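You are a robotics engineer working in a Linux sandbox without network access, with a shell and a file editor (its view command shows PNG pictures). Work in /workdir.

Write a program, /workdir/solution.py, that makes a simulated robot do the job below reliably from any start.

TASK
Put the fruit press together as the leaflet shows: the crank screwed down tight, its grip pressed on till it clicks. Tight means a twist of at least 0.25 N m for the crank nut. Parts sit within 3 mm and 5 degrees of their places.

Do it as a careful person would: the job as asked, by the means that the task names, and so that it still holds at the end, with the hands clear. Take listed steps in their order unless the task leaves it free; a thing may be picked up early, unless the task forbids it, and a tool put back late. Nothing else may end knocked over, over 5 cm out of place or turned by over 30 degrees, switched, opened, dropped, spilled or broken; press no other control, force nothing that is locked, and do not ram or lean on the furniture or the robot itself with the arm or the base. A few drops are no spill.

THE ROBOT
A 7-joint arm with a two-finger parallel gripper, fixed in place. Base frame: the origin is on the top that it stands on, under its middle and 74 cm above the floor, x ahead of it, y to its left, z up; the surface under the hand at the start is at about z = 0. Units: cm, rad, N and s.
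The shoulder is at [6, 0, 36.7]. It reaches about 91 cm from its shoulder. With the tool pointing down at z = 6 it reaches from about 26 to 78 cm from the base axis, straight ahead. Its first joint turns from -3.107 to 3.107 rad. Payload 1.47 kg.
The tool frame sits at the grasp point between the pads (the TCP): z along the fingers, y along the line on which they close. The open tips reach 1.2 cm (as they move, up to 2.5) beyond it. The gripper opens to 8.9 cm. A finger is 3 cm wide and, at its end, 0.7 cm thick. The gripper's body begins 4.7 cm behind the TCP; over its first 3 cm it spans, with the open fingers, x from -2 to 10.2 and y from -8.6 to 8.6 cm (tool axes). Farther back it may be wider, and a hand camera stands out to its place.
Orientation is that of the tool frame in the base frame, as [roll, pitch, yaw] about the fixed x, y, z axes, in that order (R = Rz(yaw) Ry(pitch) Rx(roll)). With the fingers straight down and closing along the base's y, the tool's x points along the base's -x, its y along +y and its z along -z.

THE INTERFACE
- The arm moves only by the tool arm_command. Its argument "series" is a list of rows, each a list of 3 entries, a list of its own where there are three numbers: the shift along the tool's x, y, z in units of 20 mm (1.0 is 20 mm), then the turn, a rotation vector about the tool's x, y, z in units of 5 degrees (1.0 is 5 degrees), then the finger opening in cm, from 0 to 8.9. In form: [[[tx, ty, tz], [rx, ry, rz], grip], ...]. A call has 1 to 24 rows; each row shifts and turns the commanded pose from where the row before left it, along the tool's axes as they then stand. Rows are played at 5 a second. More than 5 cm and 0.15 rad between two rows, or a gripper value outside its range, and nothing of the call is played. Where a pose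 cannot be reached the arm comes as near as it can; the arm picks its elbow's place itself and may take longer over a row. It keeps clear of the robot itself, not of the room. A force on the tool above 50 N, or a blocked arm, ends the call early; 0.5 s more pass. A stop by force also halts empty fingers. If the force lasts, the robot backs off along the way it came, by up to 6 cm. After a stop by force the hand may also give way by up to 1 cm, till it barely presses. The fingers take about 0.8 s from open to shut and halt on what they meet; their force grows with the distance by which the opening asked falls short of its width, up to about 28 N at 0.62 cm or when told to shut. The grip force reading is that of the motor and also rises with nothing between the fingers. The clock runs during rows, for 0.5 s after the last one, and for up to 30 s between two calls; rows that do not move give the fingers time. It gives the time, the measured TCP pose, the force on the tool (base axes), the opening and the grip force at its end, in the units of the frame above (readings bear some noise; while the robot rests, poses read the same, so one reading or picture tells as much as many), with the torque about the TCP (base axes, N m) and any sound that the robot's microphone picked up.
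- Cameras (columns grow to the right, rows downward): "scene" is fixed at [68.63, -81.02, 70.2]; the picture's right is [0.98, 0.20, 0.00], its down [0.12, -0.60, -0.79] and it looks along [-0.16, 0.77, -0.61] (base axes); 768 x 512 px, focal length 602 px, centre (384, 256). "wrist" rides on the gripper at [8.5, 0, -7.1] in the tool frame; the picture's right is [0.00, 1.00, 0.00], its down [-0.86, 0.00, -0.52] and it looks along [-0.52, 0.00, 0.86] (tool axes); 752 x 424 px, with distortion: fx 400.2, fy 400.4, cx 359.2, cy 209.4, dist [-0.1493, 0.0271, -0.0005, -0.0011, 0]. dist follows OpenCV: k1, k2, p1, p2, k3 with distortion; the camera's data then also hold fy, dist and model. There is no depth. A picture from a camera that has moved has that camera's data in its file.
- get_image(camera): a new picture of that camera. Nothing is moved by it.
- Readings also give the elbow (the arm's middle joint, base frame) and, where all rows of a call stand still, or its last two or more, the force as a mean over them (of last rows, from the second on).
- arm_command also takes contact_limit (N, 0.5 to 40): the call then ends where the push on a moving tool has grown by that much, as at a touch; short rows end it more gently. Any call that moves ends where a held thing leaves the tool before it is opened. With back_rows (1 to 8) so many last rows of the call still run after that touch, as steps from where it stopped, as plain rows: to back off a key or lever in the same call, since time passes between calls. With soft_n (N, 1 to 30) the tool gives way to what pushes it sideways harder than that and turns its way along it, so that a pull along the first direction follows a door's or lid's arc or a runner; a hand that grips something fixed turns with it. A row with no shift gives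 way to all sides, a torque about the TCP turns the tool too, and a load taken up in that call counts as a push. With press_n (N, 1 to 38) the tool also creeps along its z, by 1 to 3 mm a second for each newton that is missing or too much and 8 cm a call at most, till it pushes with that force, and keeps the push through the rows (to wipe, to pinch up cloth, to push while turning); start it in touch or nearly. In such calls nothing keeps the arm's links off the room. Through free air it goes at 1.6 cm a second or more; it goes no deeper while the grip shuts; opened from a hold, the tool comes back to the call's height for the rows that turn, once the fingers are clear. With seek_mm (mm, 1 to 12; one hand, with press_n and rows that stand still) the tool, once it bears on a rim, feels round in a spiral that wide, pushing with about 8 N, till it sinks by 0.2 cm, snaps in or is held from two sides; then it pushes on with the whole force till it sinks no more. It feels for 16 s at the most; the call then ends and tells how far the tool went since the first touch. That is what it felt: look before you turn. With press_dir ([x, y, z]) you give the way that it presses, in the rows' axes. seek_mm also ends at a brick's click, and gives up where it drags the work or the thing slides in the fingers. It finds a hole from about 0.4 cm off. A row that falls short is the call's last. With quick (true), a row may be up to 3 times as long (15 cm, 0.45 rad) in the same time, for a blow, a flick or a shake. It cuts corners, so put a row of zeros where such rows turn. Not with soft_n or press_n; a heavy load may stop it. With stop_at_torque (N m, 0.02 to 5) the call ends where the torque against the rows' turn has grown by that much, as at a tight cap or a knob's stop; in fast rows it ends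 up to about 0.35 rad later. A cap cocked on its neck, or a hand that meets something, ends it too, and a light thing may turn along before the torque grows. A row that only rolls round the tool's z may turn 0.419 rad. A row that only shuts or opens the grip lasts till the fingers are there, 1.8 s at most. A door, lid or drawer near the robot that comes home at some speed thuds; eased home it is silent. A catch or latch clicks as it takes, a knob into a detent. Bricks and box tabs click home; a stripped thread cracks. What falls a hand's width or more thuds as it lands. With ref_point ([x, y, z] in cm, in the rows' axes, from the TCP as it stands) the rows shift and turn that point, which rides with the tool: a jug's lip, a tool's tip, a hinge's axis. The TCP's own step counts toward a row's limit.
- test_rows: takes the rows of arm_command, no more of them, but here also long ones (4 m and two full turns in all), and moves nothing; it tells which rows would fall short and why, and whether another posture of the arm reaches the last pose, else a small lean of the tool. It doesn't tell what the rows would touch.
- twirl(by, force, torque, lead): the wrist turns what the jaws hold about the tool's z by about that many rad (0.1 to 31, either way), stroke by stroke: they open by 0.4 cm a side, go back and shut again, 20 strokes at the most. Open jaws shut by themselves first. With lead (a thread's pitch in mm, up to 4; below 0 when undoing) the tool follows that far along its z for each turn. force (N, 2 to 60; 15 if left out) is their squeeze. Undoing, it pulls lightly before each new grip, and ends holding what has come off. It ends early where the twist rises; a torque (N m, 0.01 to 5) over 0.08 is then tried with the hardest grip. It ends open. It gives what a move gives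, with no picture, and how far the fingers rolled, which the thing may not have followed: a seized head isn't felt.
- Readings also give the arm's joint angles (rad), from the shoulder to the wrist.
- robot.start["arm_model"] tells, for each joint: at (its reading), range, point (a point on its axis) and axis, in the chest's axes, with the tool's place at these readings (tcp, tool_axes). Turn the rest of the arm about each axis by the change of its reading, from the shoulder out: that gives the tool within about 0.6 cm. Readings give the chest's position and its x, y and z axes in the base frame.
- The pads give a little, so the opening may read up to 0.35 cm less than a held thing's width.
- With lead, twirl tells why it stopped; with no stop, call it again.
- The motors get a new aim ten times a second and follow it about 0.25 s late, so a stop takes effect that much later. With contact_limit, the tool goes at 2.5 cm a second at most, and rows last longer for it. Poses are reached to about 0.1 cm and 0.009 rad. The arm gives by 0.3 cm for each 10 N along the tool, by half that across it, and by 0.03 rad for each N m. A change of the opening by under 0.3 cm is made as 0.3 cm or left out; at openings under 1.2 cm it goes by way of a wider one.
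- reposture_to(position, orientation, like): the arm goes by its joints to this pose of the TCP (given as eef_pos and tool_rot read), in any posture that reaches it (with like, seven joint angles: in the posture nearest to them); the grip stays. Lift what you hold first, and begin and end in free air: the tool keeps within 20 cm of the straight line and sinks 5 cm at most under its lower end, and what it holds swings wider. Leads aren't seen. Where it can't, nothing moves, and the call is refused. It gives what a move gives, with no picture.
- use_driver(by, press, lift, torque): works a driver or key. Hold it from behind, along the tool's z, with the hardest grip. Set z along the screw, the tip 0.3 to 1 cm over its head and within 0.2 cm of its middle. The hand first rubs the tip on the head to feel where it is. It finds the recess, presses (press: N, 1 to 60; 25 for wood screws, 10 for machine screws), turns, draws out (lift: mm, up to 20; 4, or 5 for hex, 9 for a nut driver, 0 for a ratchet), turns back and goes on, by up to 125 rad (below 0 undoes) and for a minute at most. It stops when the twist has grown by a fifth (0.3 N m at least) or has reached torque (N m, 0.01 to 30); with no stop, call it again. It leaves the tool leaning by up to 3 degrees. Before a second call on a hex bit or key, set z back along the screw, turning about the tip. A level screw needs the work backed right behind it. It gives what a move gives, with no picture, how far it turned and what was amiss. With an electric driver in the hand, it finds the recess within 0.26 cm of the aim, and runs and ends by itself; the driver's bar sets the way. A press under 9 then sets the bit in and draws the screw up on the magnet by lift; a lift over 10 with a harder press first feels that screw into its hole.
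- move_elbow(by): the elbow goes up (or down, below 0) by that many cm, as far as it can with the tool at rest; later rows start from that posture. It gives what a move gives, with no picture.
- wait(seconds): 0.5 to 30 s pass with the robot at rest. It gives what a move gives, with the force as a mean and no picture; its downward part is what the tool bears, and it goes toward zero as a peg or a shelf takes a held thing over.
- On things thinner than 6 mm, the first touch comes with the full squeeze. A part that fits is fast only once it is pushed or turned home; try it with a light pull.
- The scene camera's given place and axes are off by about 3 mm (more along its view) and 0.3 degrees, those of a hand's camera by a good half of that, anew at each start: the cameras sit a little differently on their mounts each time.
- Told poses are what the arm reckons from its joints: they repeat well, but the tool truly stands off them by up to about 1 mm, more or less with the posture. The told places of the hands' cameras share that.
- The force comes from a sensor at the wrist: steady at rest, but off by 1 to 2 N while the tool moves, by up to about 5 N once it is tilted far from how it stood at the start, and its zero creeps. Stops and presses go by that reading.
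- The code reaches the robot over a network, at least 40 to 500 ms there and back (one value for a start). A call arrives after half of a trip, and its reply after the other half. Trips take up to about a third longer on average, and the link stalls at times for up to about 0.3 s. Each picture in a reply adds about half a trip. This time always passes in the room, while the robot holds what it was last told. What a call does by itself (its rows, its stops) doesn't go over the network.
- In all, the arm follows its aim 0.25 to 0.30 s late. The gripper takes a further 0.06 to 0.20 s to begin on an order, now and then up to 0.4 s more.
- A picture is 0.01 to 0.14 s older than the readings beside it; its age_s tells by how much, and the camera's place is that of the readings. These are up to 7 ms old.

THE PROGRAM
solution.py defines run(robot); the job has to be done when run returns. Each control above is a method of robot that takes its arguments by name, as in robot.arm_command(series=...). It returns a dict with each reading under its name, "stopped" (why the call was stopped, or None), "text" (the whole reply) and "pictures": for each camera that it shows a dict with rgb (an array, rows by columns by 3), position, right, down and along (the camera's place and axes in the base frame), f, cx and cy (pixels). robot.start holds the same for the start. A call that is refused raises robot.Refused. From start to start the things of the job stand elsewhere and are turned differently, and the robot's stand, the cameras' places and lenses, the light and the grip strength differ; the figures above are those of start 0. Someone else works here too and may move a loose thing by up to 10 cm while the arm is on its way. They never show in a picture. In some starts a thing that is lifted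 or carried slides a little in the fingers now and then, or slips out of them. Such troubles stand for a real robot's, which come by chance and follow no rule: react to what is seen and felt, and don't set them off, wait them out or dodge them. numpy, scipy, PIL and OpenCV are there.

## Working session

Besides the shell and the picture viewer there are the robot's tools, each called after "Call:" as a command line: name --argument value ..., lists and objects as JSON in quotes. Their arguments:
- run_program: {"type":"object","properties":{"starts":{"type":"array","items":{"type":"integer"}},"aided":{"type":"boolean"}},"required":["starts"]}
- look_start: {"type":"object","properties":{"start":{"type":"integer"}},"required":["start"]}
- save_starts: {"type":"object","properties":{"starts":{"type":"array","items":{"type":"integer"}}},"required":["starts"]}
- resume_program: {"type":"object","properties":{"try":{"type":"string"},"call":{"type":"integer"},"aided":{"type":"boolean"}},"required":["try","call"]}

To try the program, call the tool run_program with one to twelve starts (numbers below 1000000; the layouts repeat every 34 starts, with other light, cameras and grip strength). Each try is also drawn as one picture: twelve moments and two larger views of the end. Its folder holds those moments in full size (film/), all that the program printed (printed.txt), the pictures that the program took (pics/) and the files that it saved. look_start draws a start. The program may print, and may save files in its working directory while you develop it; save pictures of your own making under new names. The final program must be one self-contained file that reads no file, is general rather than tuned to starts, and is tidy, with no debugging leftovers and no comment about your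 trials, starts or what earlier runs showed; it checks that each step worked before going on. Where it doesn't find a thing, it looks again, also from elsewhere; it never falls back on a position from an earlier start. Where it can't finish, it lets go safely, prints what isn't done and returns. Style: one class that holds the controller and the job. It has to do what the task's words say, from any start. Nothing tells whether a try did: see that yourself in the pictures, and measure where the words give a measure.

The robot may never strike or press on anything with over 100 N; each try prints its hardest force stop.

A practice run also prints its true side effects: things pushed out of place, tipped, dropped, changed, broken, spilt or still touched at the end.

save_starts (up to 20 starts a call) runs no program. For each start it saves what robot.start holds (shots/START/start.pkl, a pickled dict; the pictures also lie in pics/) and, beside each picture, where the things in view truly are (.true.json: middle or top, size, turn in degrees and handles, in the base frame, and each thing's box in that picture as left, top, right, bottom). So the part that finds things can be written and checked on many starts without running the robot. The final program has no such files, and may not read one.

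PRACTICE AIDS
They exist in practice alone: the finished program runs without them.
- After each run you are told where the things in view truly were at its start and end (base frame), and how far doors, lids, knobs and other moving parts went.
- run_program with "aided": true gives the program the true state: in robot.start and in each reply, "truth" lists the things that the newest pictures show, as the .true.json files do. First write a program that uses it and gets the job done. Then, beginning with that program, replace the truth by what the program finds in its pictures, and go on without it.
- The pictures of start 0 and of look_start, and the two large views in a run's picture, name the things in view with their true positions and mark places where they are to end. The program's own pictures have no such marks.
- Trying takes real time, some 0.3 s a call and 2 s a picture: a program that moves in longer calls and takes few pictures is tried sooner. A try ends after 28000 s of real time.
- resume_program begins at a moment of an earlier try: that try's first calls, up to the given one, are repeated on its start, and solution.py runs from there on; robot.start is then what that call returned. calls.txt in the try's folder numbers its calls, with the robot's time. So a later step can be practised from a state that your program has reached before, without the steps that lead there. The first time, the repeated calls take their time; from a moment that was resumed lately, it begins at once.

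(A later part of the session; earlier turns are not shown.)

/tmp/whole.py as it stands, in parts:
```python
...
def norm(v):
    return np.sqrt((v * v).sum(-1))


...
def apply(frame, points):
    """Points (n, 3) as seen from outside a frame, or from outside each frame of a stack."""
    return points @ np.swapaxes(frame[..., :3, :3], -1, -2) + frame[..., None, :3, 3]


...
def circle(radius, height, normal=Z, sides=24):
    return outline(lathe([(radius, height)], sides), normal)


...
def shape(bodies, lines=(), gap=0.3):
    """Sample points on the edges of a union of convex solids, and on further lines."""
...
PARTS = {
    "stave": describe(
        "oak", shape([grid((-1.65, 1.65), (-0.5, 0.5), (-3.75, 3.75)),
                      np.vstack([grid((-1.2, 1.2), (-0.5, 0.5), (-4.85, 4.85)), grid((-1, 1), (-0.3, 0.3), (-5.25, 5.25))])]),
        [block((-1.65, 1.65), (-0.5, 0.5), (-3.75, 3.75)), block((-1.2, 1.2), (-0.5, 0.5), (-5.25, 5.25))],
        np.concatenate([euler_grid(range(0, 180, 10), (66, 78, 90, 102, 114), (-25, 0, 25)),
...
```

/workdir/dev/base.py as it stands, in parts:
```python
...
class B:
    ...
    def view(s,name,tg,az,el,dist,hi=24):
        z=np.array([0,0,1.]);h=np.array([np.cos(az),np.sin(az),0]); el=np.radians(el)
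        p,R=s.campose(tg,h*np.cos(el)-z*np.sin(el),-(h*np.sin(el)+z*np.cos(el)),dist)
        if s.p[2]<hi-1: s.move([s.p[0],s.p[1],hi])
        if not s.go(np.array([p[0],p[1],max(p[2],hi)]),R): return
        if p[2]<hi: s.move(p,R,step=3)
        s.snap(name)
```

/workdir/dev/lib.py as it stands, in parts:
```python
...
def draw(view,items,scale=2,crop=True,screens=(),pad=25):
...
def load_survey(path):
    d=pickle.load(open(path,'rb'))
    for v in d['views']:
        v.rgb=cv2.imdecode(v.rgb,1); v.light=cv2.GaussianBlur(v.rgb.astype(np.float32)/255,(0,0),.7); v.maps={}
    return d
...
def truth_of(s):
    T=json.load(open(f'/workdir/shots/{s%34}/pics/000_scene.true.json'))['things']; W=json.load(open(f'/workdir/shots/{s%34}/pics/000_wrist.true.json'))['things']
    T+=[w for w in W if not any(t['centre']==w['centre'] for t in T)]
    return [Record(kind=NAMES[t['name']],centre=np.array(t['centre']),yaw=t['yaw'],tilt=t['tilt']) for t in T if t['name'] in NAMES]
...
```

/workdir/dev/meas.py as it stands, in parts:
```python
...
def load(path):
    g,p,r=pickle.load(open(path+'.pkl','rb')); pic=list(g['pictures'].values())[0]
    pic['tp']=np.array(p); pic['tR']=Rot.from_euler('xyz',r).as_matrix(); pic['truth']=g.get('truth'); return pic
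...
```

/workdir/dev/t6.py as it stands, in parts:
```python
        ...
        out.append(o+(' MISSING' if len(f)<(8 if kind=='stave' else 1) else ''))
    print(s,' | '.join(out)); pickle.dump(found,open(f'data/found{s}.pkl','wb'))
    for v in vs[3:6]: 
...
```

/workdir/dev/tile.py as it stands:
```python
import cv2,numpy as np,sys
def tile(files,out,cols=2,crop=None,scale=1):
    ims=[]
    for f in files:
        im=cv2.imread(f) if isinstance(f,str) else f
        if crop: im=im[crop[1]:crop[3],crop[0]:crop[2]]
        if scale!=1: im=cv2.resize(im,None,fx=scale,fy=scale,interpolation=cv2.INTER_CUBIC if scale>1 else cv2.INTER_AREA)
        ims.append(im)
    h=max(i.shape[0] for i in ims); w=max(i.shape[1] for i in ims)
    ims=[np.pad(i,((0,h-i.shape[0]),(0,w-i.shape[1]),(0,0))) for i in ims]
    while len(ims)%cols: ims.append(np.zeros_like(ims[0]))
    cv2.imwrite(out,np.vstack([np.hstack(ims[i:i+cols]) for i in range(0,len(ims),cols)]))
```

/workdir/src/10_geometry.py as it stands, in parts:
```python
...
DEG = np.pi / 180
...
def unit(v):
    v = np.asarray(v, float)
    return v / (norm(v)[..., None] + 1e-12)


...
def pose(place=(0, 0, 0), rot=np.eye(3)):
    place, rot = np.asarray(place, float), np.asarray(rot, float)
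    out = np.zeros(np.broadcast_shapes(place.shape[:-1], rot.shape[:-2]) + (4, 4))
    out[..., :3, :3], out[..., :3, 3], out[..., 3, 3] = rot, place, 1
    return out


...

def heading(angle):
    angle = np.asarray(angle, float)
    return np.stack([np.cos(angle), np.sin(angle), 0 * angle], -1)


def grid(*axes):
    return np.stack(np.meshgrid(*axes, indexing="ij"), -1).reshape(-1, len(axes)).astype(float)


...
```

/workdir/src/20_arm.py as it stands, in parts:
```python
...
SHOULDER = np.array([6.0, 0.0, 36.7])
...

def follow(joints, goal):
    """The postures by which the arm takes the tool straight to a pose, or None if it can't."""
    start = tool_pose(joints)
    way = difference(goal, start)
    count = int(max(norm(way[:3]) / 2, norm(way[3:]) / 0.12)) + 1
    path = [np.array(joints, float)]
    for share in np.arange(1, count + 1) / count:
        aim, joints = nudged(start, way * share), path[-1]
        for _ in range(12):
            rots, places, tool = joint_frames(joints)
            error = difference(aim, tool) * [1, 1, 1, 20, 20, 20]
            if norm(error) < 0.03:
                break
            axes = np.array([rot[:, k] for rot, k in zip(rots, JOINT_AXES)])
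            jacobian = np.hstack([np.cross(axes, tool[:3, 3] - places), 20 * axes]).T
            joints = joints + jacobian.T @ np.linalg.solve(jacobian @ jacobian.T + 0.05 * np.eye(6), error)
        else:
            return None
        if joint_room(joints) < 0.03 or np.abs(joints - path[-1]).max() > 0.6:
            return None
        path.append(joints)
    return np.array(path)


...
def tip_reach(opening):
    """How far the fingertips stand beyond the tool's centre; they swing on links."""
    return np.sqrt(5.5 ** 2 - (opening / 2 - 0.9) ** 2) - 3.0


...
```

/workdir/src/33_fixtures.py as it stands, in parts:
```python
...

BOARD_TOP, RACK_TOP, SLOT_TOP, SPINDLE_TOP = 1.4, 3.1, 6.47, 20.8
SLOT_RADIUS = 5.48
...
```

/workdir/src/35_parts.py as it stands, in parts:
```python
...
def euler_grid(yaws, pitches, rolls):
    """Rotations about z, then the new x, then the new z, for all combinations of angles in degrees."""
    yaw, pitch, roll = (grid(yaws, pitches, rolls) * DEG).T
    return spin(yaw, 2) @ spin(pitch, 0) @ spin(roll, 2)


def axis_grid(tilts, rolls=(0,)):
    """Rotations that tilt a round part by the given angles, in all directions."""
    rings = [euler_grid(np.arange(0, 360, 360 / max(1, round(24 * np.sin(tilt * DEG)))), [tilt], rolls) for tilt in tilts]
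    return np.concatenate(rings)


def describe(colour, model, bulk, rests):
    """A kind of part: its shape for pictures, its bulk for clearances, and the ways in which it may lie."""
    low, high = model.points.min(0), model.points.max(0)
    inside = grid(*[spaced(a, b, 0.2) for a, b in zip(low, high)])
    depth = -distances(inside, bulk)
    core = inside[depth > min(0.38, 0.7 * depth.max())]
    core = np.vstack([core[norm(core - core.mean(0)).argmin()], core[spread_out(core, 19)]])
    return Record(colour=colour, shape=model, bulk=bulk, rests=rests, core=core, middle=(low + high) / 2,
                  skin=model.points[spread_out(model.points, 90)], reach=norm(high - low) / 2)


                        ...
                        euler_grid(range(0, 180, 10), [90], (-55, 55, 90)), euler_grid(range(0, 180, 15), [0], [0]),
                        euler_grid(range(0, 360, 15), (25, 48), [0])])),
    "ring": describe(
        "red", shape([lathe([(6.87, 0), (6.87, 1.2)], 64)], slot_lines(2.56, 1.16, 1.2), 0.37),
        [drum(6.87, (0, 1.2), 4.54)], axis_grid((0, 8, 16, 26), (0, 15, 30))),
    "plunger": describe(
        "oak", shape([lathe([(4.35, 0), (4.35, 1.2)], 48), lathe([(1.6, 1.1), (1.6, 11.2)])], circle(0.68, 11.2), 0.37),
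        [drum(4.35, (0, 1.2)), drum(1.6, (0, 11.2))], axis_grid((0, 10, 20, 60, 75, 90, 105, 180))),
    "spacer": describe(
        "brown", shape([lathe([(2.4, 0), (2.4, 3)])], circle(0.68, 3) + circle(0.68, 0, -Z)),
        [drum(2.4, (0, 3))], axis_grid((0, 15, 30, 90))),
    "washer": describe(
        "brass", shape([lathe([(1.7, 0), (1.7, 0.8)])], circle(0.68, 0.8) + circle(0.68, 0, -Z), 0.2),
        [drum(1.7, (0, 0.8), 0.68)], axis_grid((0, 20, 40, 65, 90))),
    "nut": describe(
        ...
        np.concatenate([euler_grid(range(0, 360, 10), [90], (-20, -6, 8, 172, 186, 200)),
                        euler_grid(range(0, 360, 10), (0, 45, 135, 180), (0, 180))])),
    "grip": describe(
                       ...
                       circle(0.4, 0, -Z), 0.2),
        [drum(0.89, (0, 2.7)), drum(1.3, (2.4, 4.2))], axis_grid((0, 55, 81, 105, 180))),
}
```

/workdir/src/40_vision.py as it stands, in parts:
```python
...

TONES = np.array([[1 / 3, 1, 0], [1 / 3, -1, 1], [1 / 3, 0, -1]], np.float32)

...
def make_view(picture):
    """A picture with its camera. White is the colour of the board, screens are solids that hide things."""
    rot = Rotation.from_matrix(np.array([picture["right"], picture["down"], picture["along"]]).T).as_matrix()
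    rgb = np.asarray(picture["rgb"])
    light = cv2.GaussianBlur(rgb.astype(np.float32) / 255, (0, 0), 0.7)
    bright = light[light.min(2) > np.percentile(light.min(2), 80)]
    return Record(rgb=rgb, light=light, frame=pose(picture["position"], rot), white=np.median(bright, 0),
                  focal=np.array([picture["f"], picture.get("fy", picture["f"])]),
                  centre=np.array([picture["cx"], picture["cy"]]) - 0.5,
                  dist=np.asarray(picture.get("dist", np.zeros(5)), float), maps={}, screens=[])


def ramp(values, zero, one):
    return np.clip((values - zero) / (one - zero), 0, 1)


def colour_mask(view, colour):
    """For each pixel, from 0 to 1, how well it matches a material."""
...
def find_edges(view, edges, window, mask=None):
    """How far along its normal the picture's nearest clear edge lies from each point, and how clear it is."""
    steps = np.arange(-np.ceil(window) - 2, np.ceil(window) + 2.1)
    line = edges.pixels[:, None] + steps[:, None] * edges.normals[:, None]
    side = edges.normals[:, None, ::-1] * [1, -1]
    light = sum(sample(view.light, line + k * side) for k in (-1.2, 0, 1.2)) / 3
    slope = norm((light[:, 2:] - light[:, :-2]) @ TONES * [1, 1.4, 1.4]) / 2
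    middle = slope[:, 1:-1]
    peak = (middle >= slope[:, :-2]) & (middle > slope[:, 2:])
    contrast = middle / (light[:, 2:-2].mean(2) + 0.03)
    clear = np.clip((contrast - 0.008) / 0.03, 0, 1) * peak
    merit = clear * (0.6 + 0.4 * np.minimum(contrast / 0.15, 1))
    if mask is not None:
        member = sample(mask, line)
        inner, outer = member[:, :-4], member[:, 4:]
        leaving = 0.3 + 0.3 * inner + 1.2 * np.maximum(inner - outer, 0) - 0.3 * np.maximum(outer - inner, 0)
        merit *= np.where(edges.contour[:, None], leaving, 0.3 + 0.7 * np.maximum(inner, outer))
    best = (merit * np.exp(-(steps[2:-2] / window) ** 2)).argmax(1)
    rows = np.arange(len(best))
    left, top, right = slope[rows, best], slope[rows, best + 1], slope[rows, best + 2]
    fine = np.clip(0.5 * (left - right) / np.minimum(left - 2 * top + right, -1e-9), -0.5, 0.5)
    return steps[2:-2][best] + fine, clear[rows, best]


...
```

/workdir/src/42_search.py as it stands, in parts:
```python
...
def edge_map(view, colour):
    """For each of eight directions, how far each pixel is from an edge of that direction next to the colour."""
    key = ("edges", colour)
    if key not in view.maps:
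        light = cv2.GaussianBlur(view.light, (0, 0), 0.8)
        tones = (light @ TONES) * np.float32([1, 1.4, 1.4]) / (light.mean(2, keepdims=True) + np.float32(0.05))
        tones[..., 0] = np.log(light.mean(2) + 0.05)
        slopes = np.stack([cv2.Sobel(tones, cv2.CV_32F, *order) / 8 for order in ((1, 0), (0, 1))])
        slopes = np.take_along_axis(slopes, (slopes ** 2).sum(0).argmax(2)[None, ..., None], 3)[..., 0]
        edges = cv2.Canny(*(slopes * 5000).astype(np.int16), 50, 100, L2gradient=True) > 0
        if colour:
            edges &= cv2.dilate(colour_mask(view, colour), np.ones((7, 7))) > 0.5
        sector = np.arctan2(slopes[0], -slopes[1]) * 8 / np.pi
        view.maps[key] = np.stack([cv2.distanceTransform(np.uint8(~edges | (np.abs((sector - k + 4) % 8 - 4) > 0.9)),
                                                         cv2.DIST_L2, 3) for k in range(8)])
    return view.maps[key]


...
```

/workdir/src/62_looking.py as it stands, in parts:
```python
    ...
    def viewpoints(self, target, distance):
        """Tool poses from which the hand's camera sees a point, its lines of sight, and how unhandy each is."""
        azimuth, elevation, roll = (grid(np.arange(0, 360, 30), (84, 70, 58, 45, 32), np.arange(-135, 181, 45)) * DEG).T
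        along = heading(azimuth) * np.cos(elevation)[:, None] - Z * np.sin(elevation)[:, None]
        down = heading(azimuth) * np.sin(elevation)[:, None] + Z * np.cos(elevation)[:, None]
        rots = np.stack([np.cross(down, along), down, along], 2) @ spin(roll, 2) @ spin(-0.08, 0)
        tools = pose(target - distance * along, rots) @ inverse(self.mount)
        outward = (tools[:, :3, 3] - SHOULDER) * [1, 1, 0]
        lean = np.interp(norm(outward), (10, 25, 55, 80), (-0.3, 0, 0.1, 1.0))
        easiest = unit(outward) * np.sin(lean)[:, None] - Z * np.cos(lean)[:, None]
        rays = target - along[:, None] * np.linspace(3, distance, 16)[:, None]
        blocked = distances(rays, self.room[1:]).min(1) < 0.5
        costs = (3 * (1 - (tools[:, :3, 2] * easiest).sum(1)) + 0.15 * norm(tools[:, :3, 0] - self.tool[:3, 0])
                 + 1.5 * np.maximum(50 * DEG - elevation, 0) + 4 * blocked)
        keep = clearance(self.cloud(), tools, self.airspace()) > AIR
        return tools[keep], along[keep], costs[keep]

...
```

View /workdir/dev/a.png

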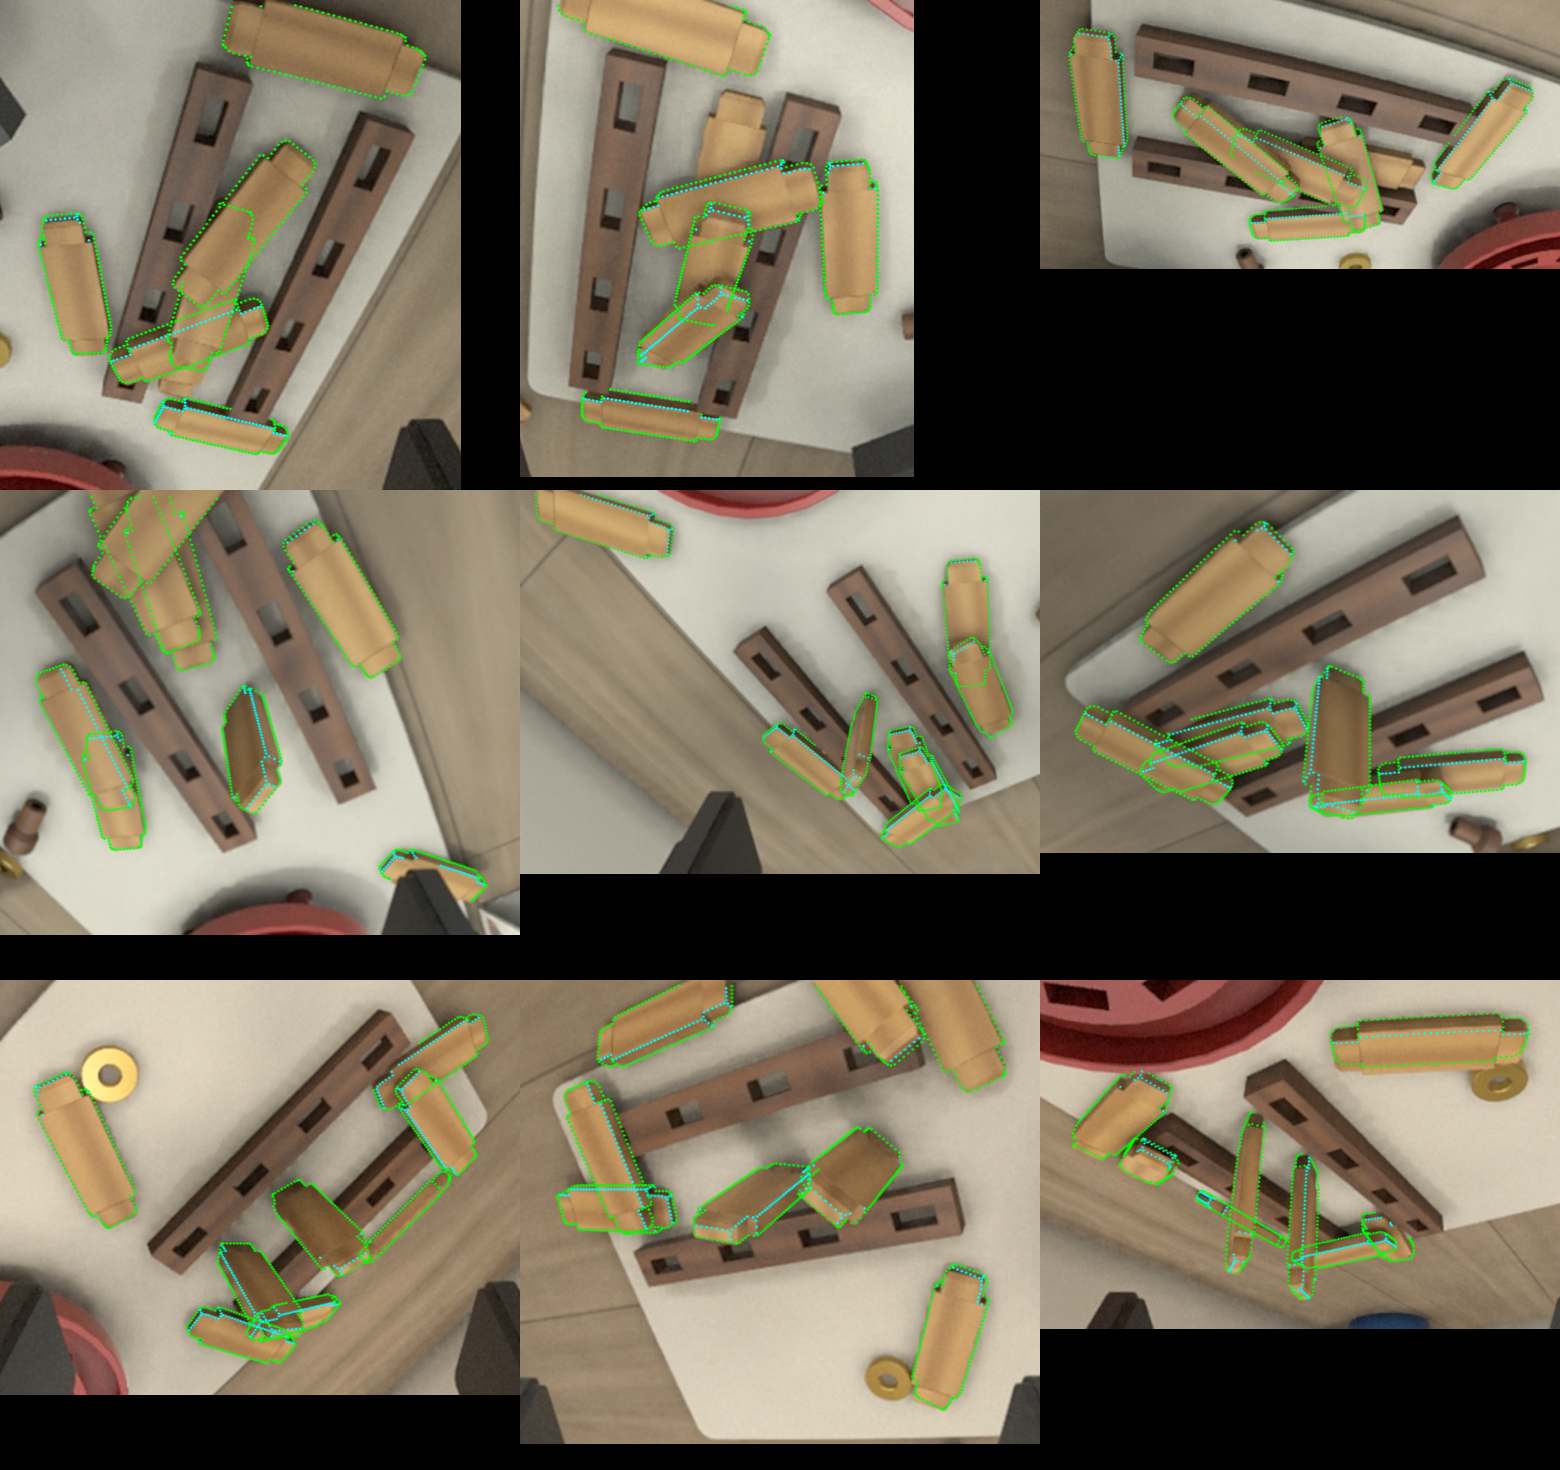

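```bash
cd /workdir/dev; python3 t6.py 1 3 4 5 12 17; cat > t7.py <<'E'
from lib import *
E={}
for s in (0,1,3,4,5,9,10,12,17):
    T=truth_of(s)
    for x in pickle.load(open(f'data/found{s}.pkl','rb')):
        m=apply(x.frame,PARTS[x.kind].middle[None])[0]; tt=min((t for t in T if t.kind==x.kind),key=lambda t:norm(t.centre-m),default=None)
        if tt is not None and norm(tt.centre-m)<1: E.setdefault(x.kind,[]).append(m-tt.centre); E.setdefault(s,[]).append(m-tt.centre)
for k,e in E.items(): print(k,len(e),np.mean(e,0),np.std(e,0))
D=load_survey('data/s10.pkl'); f=[x for x in pickle.load(open('data/found10.pkl','rb')) if x.kind=='nut']
tile([draw(v,[(PARTS['nut'].shape,f[0].frame)],1,False) for v in D['views'][:3]]+[np.uint8(255*colour_mask(v,'iron'))[...,None].repeat(3,2) for v in D['views'][:3]],'a.png',3,scale=.7)
E
python3 t7.py
```

```text
1 ring 2s q0.95 e0.16/0 | plunger 1s q0.91 e0.22/0 | spacer 1s q0.92 e0.14/0 | nut 2s q0.72 e0.17/1 | washer 1s q0.91 e0.09/5 | grip 2s q0.86 e0.14/0 | stave 10s q0.93 e0.12/0 q0.92 e0.08/0 q0.92 e0.05/0 q0.88 e0.10/0 q0.87 e0.09/0 q0.74 e0.11/0 q0.80 e0.10/0 q0.86 e0.15/0
3 ring 1s q0.94 e0.14/0 | plunger 1s q0.84 e0.05/0 | spacer 1s q0.81 e0.08/0 | nut 3s q0.68 e0.12/4 | washer 1s q0.78 e0.13/3 | grip 2s q0.93 e0.12/0 | stave 5s q0.95 e0.13/0 q0.93 e0.15/0 q0.92 e0.19/0 q0.90 e0.13/0 q0.89 e0.17/0 q0.86 e0.18/0 q0.82 e0.17/0 q0.79 e0.22/0
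4 ring 1s q0.92 e0.05/0 | plunger 1s q0.91 e0.09/1 | spacer 1s q0.89 e0.07/1 | nut 2s q0.68 e0.05/0 | washer 1s q0.85 e0.04/3 | grip 1s q0.82 e0.13/0 | stave 10s q0.93 e0.05/0 q0.89 e0.04/0 q0.89 e0.03/0 q0.86 e0.05/0 q0.85 e0.09/0 q0.80 e0.29/0 q0.91 e0.07/1 MISSING
5 ring 1s q0.96 e0.13/0 | plunger 1s q0.93 e0.10/0 | spacer 1s q0.94 e0.11/0 | nut 2s q0.71 e0.09/1 | washer 1s q0.90 e0.10/3 | grip 1s q0.92 e0.12/0 | stave 7s q0.93 e0.09/0 q0.89 e0.08/1 q0.89 e0.08/0 q0.86 e0.12/0 q0.84 e0.10/0 q0.80 e0.08/0 q0.80 e0.38/5 q0.88 e0.13/0
12 ring 1s q0.94 e0.14/0 | plunger 1s q0.89 e0.11/0 | spacer 1s q0.89 e0.15/0 | nut 2s q0.73 e0.10/2 | washer 1s q0.76 e0.16/3 | grip 1s q0.74 e0.13/0 | stave 13s q0.84 e0.20/1 q0.80 e0.13/0 q0.69 e0.19/0 q0.68 e0.23/1 q0.91 e0.16/0 q0.78 e0.96/3 q0.72 e0.30/2 MISSING
17 ring 2s q0.90 e0.18/0 | plunger 1s q0.76 e0.15/0 | spacer 1s q0.90 e0.12/0 | nut 1s q0.68 e0.12/2 | washer 1s q0.91 e0.21/4 | grip 2s q0.91 e0.18/0 | stave 9s q0.93 e0.22/0 q0.92 e0.18/0 q0.92 e0.17/0 q0.89 e0.15/0 q0.88 e0.11/0 q0.80 e0.22/0 q0.89 e0.14/0 q0.88 e0.16/0
ring 9 [-0.034  0.011  0.074] [0.09  0.083 0.025]
0 12 [-0.174 -0.003  0.145] [0.086 0.1   0.089]
plunger 9 [-0.052  0.016  0.019] [0.083 0.11  0.04 ]
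spacer 9 [-0.033  0.032  0.043] [0.086 0.077 0.039]
nut 8 [ 0.008 -0.032  0.006] [0.08  0.116 0.063]
washer 9 [-0.022  0.028  0.055] [0.11  0.077 0.039]
grip 9 [-0.029  0.004  0.045] [0.107 0.066 0.071]
stave 68 [-0.039  0.01   0.069] [0.128 0.146 0.112]
1 14 [-0.076 -0.051  0.023] [0.068 0.051 0.032]
3 14 [ 0.053 -0.086  0.08 ] [0.038 0.047 0.038]
4 13 [-0.006 -0.028  0.003] [0.039 0.033 0.086]
5 14 [-0.052 -0.045  0.   ] [0.063 0.032 0.103]
9 14 [-0.074  0.093  0.106] [0.08  0.082 0.111]
10 13 [-0.115  0.168 -0.001] [0.039 0.11  0.062]
12 13 [0.018 0.14  0.102] [0.181 0.175 0.077]
17 14 [ 0.097 -0.077  0.058] [0.057 0.055 0.057]
```

View /workdir/dev/a.png

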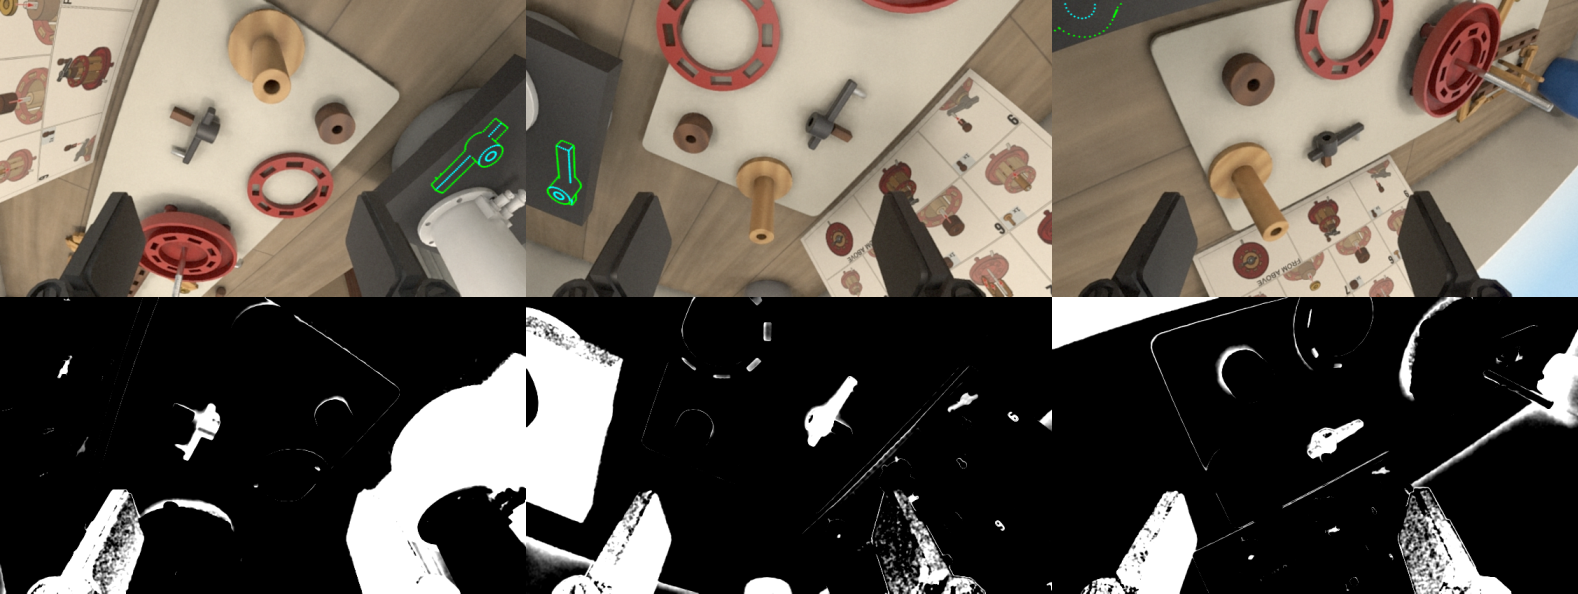

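```bash
cd /workdir/src; python3 - <<'E'
s=open('40_vision.py').read()
s=s.replace('''    return Record(rgb=rgb, light=light, frame''','''    grain = np.median(norm((light[::3, 2::3][:, :200] - light[::3, :-2:3][:, :200]) @ TONES * HUE_GAIN)) / 2
    return Record(rgb=rgb, light=light, grain=grain, frame''')
s=s.replace('''TONES = np.array([[1 / 3, 1, 0], [1 / 3, -1, 1], [1 / 3, 0, -1]], np.float32)''','''TONES = np.array([[1 / 3, 1.4, 0], [1 / 3, -1.4, 1.4], [1 / 3, 0, -1.4]], np.float32)''')
s=s.replace("(light[::3, 2::3][:, :200] - light[::3, :-2:3][:, :200]) @ TONES * HUE_GAIN","(light[::4, 2:] - light[::4, :-2]) @ TONES")
s=s.replace("@ TONES * [1, 1.4, 1.4])","@ TONES)")
s=s.replace("contrast = middle / (light","contrast = (middle - view.grain) / (light").replace("np.clip((contrast - 0.008) / 0.03, 0, 1) * peak","ramp(contrast, 0.006, 0.035) * peak")
s=s.replace("clear * (0.6 + 0.4 * np.minimum(contrast / 0.15, 1))","clear * (0.6 + 0.4 * ramp(contrast, 0, 0.15))")
open('40_vision.py','w').write(s)
s=open('42_search.py').read()
s=s.replace("(light @ TONES) * np.float32([1, 1.4, 1.4]) / (light.mean(2, keepdims=True) + np.float32(0.05))","(light @ TONES) / (light.mean(2, keepdims=True) + np.float32(0.15))").replace("np.log(light.mean(2) + 0.05)","np.log(light.mean(2) + 0.15)")
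s=s.replace(".astype(np.int16), 50, 100,",".astype(np.int16), 40, 80,")
open('42_search.py','w').write(s)
s=open('33_fixtures.py').read()
s=s.replace("6.47, 20.8","6.42, 20.8")
open('33_fixtures.py','w').write(s)
s=open('35_parts.py').read()
s=s.replace('''def describe(colour, model, bulk, rests):
    """A kind of part: its shape for pictures, its bulk for clearances, and the ways in which it may lie."""''','''PAD_CORNER, PAD_TIP, PAD_MIDDLE = (1.5, 0), (0, 0), (0, 1.5)


def pinch(point, pad, down, along, tilt, width, cost):
    """Two grasps, half a turn apart. The fingers point down, the hand leans along by the tilt (degrees), and
    the point lies between the pads at the given place on them (sideways, back from the tip)."""
    cosine, sine = np.cos(tilt * DEG), np.sin(tilt * DEG)
    approach, sideways = down * cosine - along * sine, down * sine + along * cosine
    place = point - pad[0] * sideways + (pad[1] - tip_reach(width)) * approach
    return [(pose(place, np.column_stack([x, np.cross(approach, x), approach])), width, cost) for x in (sideways, -sideways)]


def stave_grasps():
    out = []
    for a, b in grid((1, -1), (1, -1)):
        for tilt, depth, at in grid((0, 15, 30, 45, 55), (1.1, 0.36, 0.12), (3.1, 1.6, 0, -1.5)):
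            cost = np.interp(depth, (0.12, 0.36, 1.1), (1.5, 0.3, 0)) + 0.1 * (3 - at) + max(tilt - 30, 0) / 30
            out += pinch(a * depth * Y + b * at * Z, PAD_CORNER, a * Y, b * Z, tilt, 3.3, cost)
        for tilt, depth in grid((0, 12, 20, 28, 36, 45, 55), (2.7, 2.0)):
            out += pinch(a * (depth - 5.25) * Z, PAD_TIP, a * Z, b * X, tilt, 1.0, tilt / 60 + (2.7 - depth))
        for tilt, depth, at in grid((0, 30, 45), (1.4, 0.6), (3.5, 1.5)):
            out += pinch(a * depth * X + b * at * Z, PAD_CORNER, a * X, b * Z, tilt, 1.0, 2.4 - depth)
    return out


def ring_grasps():
    return [grasp for angle, side, tilt, height in grid(np.arange(16) * np.pi / 8, (1, -1), (0, 7, 14), (0.15, 0.4))
            for grasp in pinch(5.58 * heading(angle) + (height + 1.5 * np.sin(tilt * DEG)) * Z, PAD_TIP, -Z,
                               side * heading(angle + np.pi / 2), tilt, 2.58, tilt / 8 + 4 * height)]


def round_grasps(width, upright, lying=()):
    """Grasps across a round part: (height, place on the pad, tilt, cost) for one that stands, with tilts over
    90 degrees for one that is upside down, and (height, depth, tilt, cost) for one that lies."""
    out = []
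    for along in heading(np.arange(24) * np.pi / 12):
        for height, pad, tilt, cost in upright:
            down, tilt = (-Z, tilt) if tilt < 90 else (Z, 180 - tilt)
            beyond = min(1.5, 0.2 / np.tan(max(tilt, 1) * DEG)) if pad == PAD_CORNER else 0
            out += pinch(height * Z + beyond * along, pad, down, along, tilt, width, cost)
        for height, depth, tilt, cost in lying:
            out += pinch(height * Z - depth * along, PAD_CORNER, -along, Z if tilt >= 0 else -Z, abs(tilt), width, cost)
    return out


def nut_grasps():
    out = []
    for a, b, tilt, depth in grid((1, -1), (1, -1), (0, 12, 24, 36), (0.9, 0.5)):
        slant = (depth - 1.5 * np.sin(tilt * DEG)) * np.tan(tilt * DEG)
        out += pinch(np.array([3.55 - b * slant, a * (depth - 0.9 * np.sin(tilt * DEG)), 1.915]), PAD_TIP, a * Y, b * X, tilt,
                     0.97, tilt / 30 + 2 * (0.9 - depth))
    for b, tilt in grid((1, -1), (0, 20, 40)):
        out += pinch((0.2 + 1.5 * np.sin(tilt * DEG)) * Z, PAD_TIP, -Z, b * X, tilt, 2.96, tilt / 30)
        out += pinch((2.3 - 1.5 * np.sin(tilt * DEG)) * Z, PAD_TIP, Z, b * X, tilt, 2.96, tilt / 30)
    return out


def describe(colour, model, bulk, rests, grasps):
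    """A kind of part: its shape for pictures, its bulk for clearances, the ways it may lie, and its grasps."""''')
s=s.replace('''    return Record(colour=colour, shape=model''','''    frames, widths, costs = map(np.array, zip(*grasps))
    return Record(grasps=frames, widths=widths, costs=costs, colour=colour, shape=model''')
s=s.replace("euler_grid(range(0, 360, 15), (25, 48), [0])])),","euler_grid(range(0, 360, 15), (25, 48), [0])]),\n        stave_grasps()),")
s=s.replace("axis_grid((0, 8, 16, 26), (0, 15, 30))),","axis_grid((0, 8, 16, 26), (0, 15, 30)), ring_grasps()),")
s=s.replace("axis_grid((0, 10, 20, 60, 75, 90, 105, 180))),","axis_grid((0, 10, 20, 60, 75, 90, 105, 180)),\n        round_grasps(3.2, [(h, PAD_MIDDLE, t, t / 90 + h - 9.3) for h in (9.3, 10.2) for t in (0, 20, 35, 50, 65)],\n                     [(9.3, 1.4, t, 1.5) for t in (20, 45)])),")
s=s.replace("axis_grid((0, 15, 30, 90))),","axis_grid((0, 15, 30, 90)),\n        round_grasps(4.8, [(h, PAD_CORNER, t, t / 60 + h / 2) for h in (0.4, 1.3) for t in (0, 15, 30, 45, 55)],\n                     [(1.5, 1.7, t, 0.5) for t in (-45, -25, 25, 45)])),")
s=s.replace("axis_grid((0, 20, 40, 65, 90))),","axis_grid((0, 20, 40, 65, 90)),\n        round_grasps(3.4, [(h, PAD_CORNER, t, t / 30 + 3 * h) for h in (-0.2, 0.12, 0.3) for t in (0, 10, 20, 32, 45)],\n                     [(0.4, 1.2, t, 0.5) for t in (-45, -25, 25, 45)])),")
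s=s.replace("euler_grid(range(0, 360, 10), (0, 45, 135, 180), (0, 180))])),","euler_grid(range(0, 360, 10), (0, 45, 135, 180), (0, 180))]),\n        nut_grasps()),")
s=s.replace("axis_grid((0, 55, 81, 105, 180))),","axis_grid((0, 55, 81, 105, 180)),\n        round_grasps(2.6, [(2.2, PAD_CORNER, t, 0.3) for t in (0, 15)] + [(4.0, PAD_CORNER, t, 0.5) for t in (120, 135, 150)],\n                     [(3.25, 1.05, t, abs(t - 50) / 40) for t in (-20, 0, 20, 35, 50, 62)])),")
open('35_parts.py','w').write(s)
s=open('20_arm.py').read()
s=s.replace('''def follow(joints, goal):''','''def unhandiness(tools):
    """A guess at how hard tool poses are for the arm: it likes the fingers down, or outward when far."""
    outward = (tools[..., :3, 3] - SHOULDER) * [1, 1, 0]
    lean = np.interp(norm(outward), (10, 25, 55, 80), (-0.3, 0, 0.1, 0.9))
    easiest = unit(outward) * np.sin(lean)[..., None] - Z * np.cos(lean)[..., None]
    inward = np.maximum(-(tools[..., :3, 2] * unit(outward)).sum(-1), 0)
    return (3 * (1 - (tools[..., :3, 2] * easiest).sum(-1)) + inward * ramp(norm(outward), 30, 60)
            + 0.3 * np.maximum(-(tools[..., :3, 0] * unit(outward)).sum(-1), 0) ** 2)


def follow(joints, goal):''')
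open('20_arm.py','w').write(s)
s=open('40_vision.py').read()
s=s.replace('''def ramp(values, zero, one):
    return np.clip((values - zero) / (one - zero), 0, 1)


''','')
open('40_vision.py','w').write(s)
s=open('10_geometry.py').read()
s=s.replace('''def heading(angle):''','''def ramp(values, zero, one):
    return np.clip((values - zero) / (one - zero), 0, 1)


def heading(angle):''')
open('10_geometry.py','w').write(s)
s=open('62_looking.py').read()
a=s.index("        outward = (tools[:, :3, 3] - SHOULDER)"); b=s.index("        rays = target")
s=s[:a]+s[b:]
s=s.replace("3 * (1 - (tools[:, :3, 2] * easiest).sum(1)) +","unhandiness(tools) +")
open('62_looking.py','w').write(s)
E
cd ../dev; sed -i "s/v.maps={}$/v.maps={}; v.grain=np.median(norm((v.light[::4,2:]-v.light[::4,:-2])@TONES))\/2/" lib.py; python3 t6.py 0 10 12 4
cat > t8.py <<'E'
from lib import *
ims=[]
for s,k in ((10,0),(9,5),(0,3),(0,5),(4,7),(17,7)):
    v=load_survey(f'data/s{s}.pkl')['views'][k]; v.screens=[]
    m=shape([grid((-15,13.4),(-13.4,22),(7,10))],circle(12,0,sides=60)+circle(12,7,sides=60),.6)
    ims.append(draw(v,[(m,np.eye(4))],1,False))
tile(ims,'a.png',3,scale=.8)
E
python3 t8.py
```

```text
0 ring 2s q0.93 e0.19/0 | plunger 1s q0.89 e0.14/0 | spacer 1s q0.81 e0.23/1 | nut 4s q0.79 e0.21/1 | washer 1s q0.89 e0.26/2 | grip 2s q0.87 e0.23/1 | stave 12s q0.87 e0.26/1 q0.83 e0.27/0 q0.81 e0.21/1 q0.67 e0.53/1 q0.68 e0.31/1 q0.73 e0.25/0 MISSING
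10 ring 1s q0.92 e0.15/0 | plunger 1s q0.87 e0.08/0 | spacer 1s q0.87 e0.09/0 | nut 4s q0.70 e0.17/4 | washer 1s q0.75 e0.17/3 | grip 1s q0.85 e0.19/0 | stave 7s q0.93 e0.15/0 q0.90 e0.21/0 q0.86 e0.24/0 q0.85 e0.33/0 q0.77 e0.21/0 q0.73 e0.26/0 q0.82 e0.29/1 q0.69 e0.44/2
12 ring 1s q0.94 e0.14/0 | plunger 1s q0.89 e0.11/0 | spacer 1s q0.89 e0.15/0 | nut 1s q0.72 e0.10/2 | washer 1s q0.76 e0.16/3 | grip 1s q0.74 e0.13/0 | stave 13s q0.91 e0.16/0 q0.84 e0.20/1 q0.80 e0.14/0 q0.85 e0.13/0 q0.72 e0.15/1 q0.61 e0.64/1 MISSING
4 ring 1s q0.92 e0.05/0 | plunger 1s q0.91 e0.09/0 | spacer 1s q0.90 e0.06/1 | nut 1s q0.68 e0.05/0 | washer 1s q0.84 e0.02/5 | grip 1s q0.82 e0.14/0 | stave 10s q0.93 e0.06/0 q0.92 e0.06/0 q0.89 e0.04/0 q0.88 e0.03/0 q0.86 e0.05/0 q0.83 e0.09/0 q0.91 e0.08/1 MISSING
```

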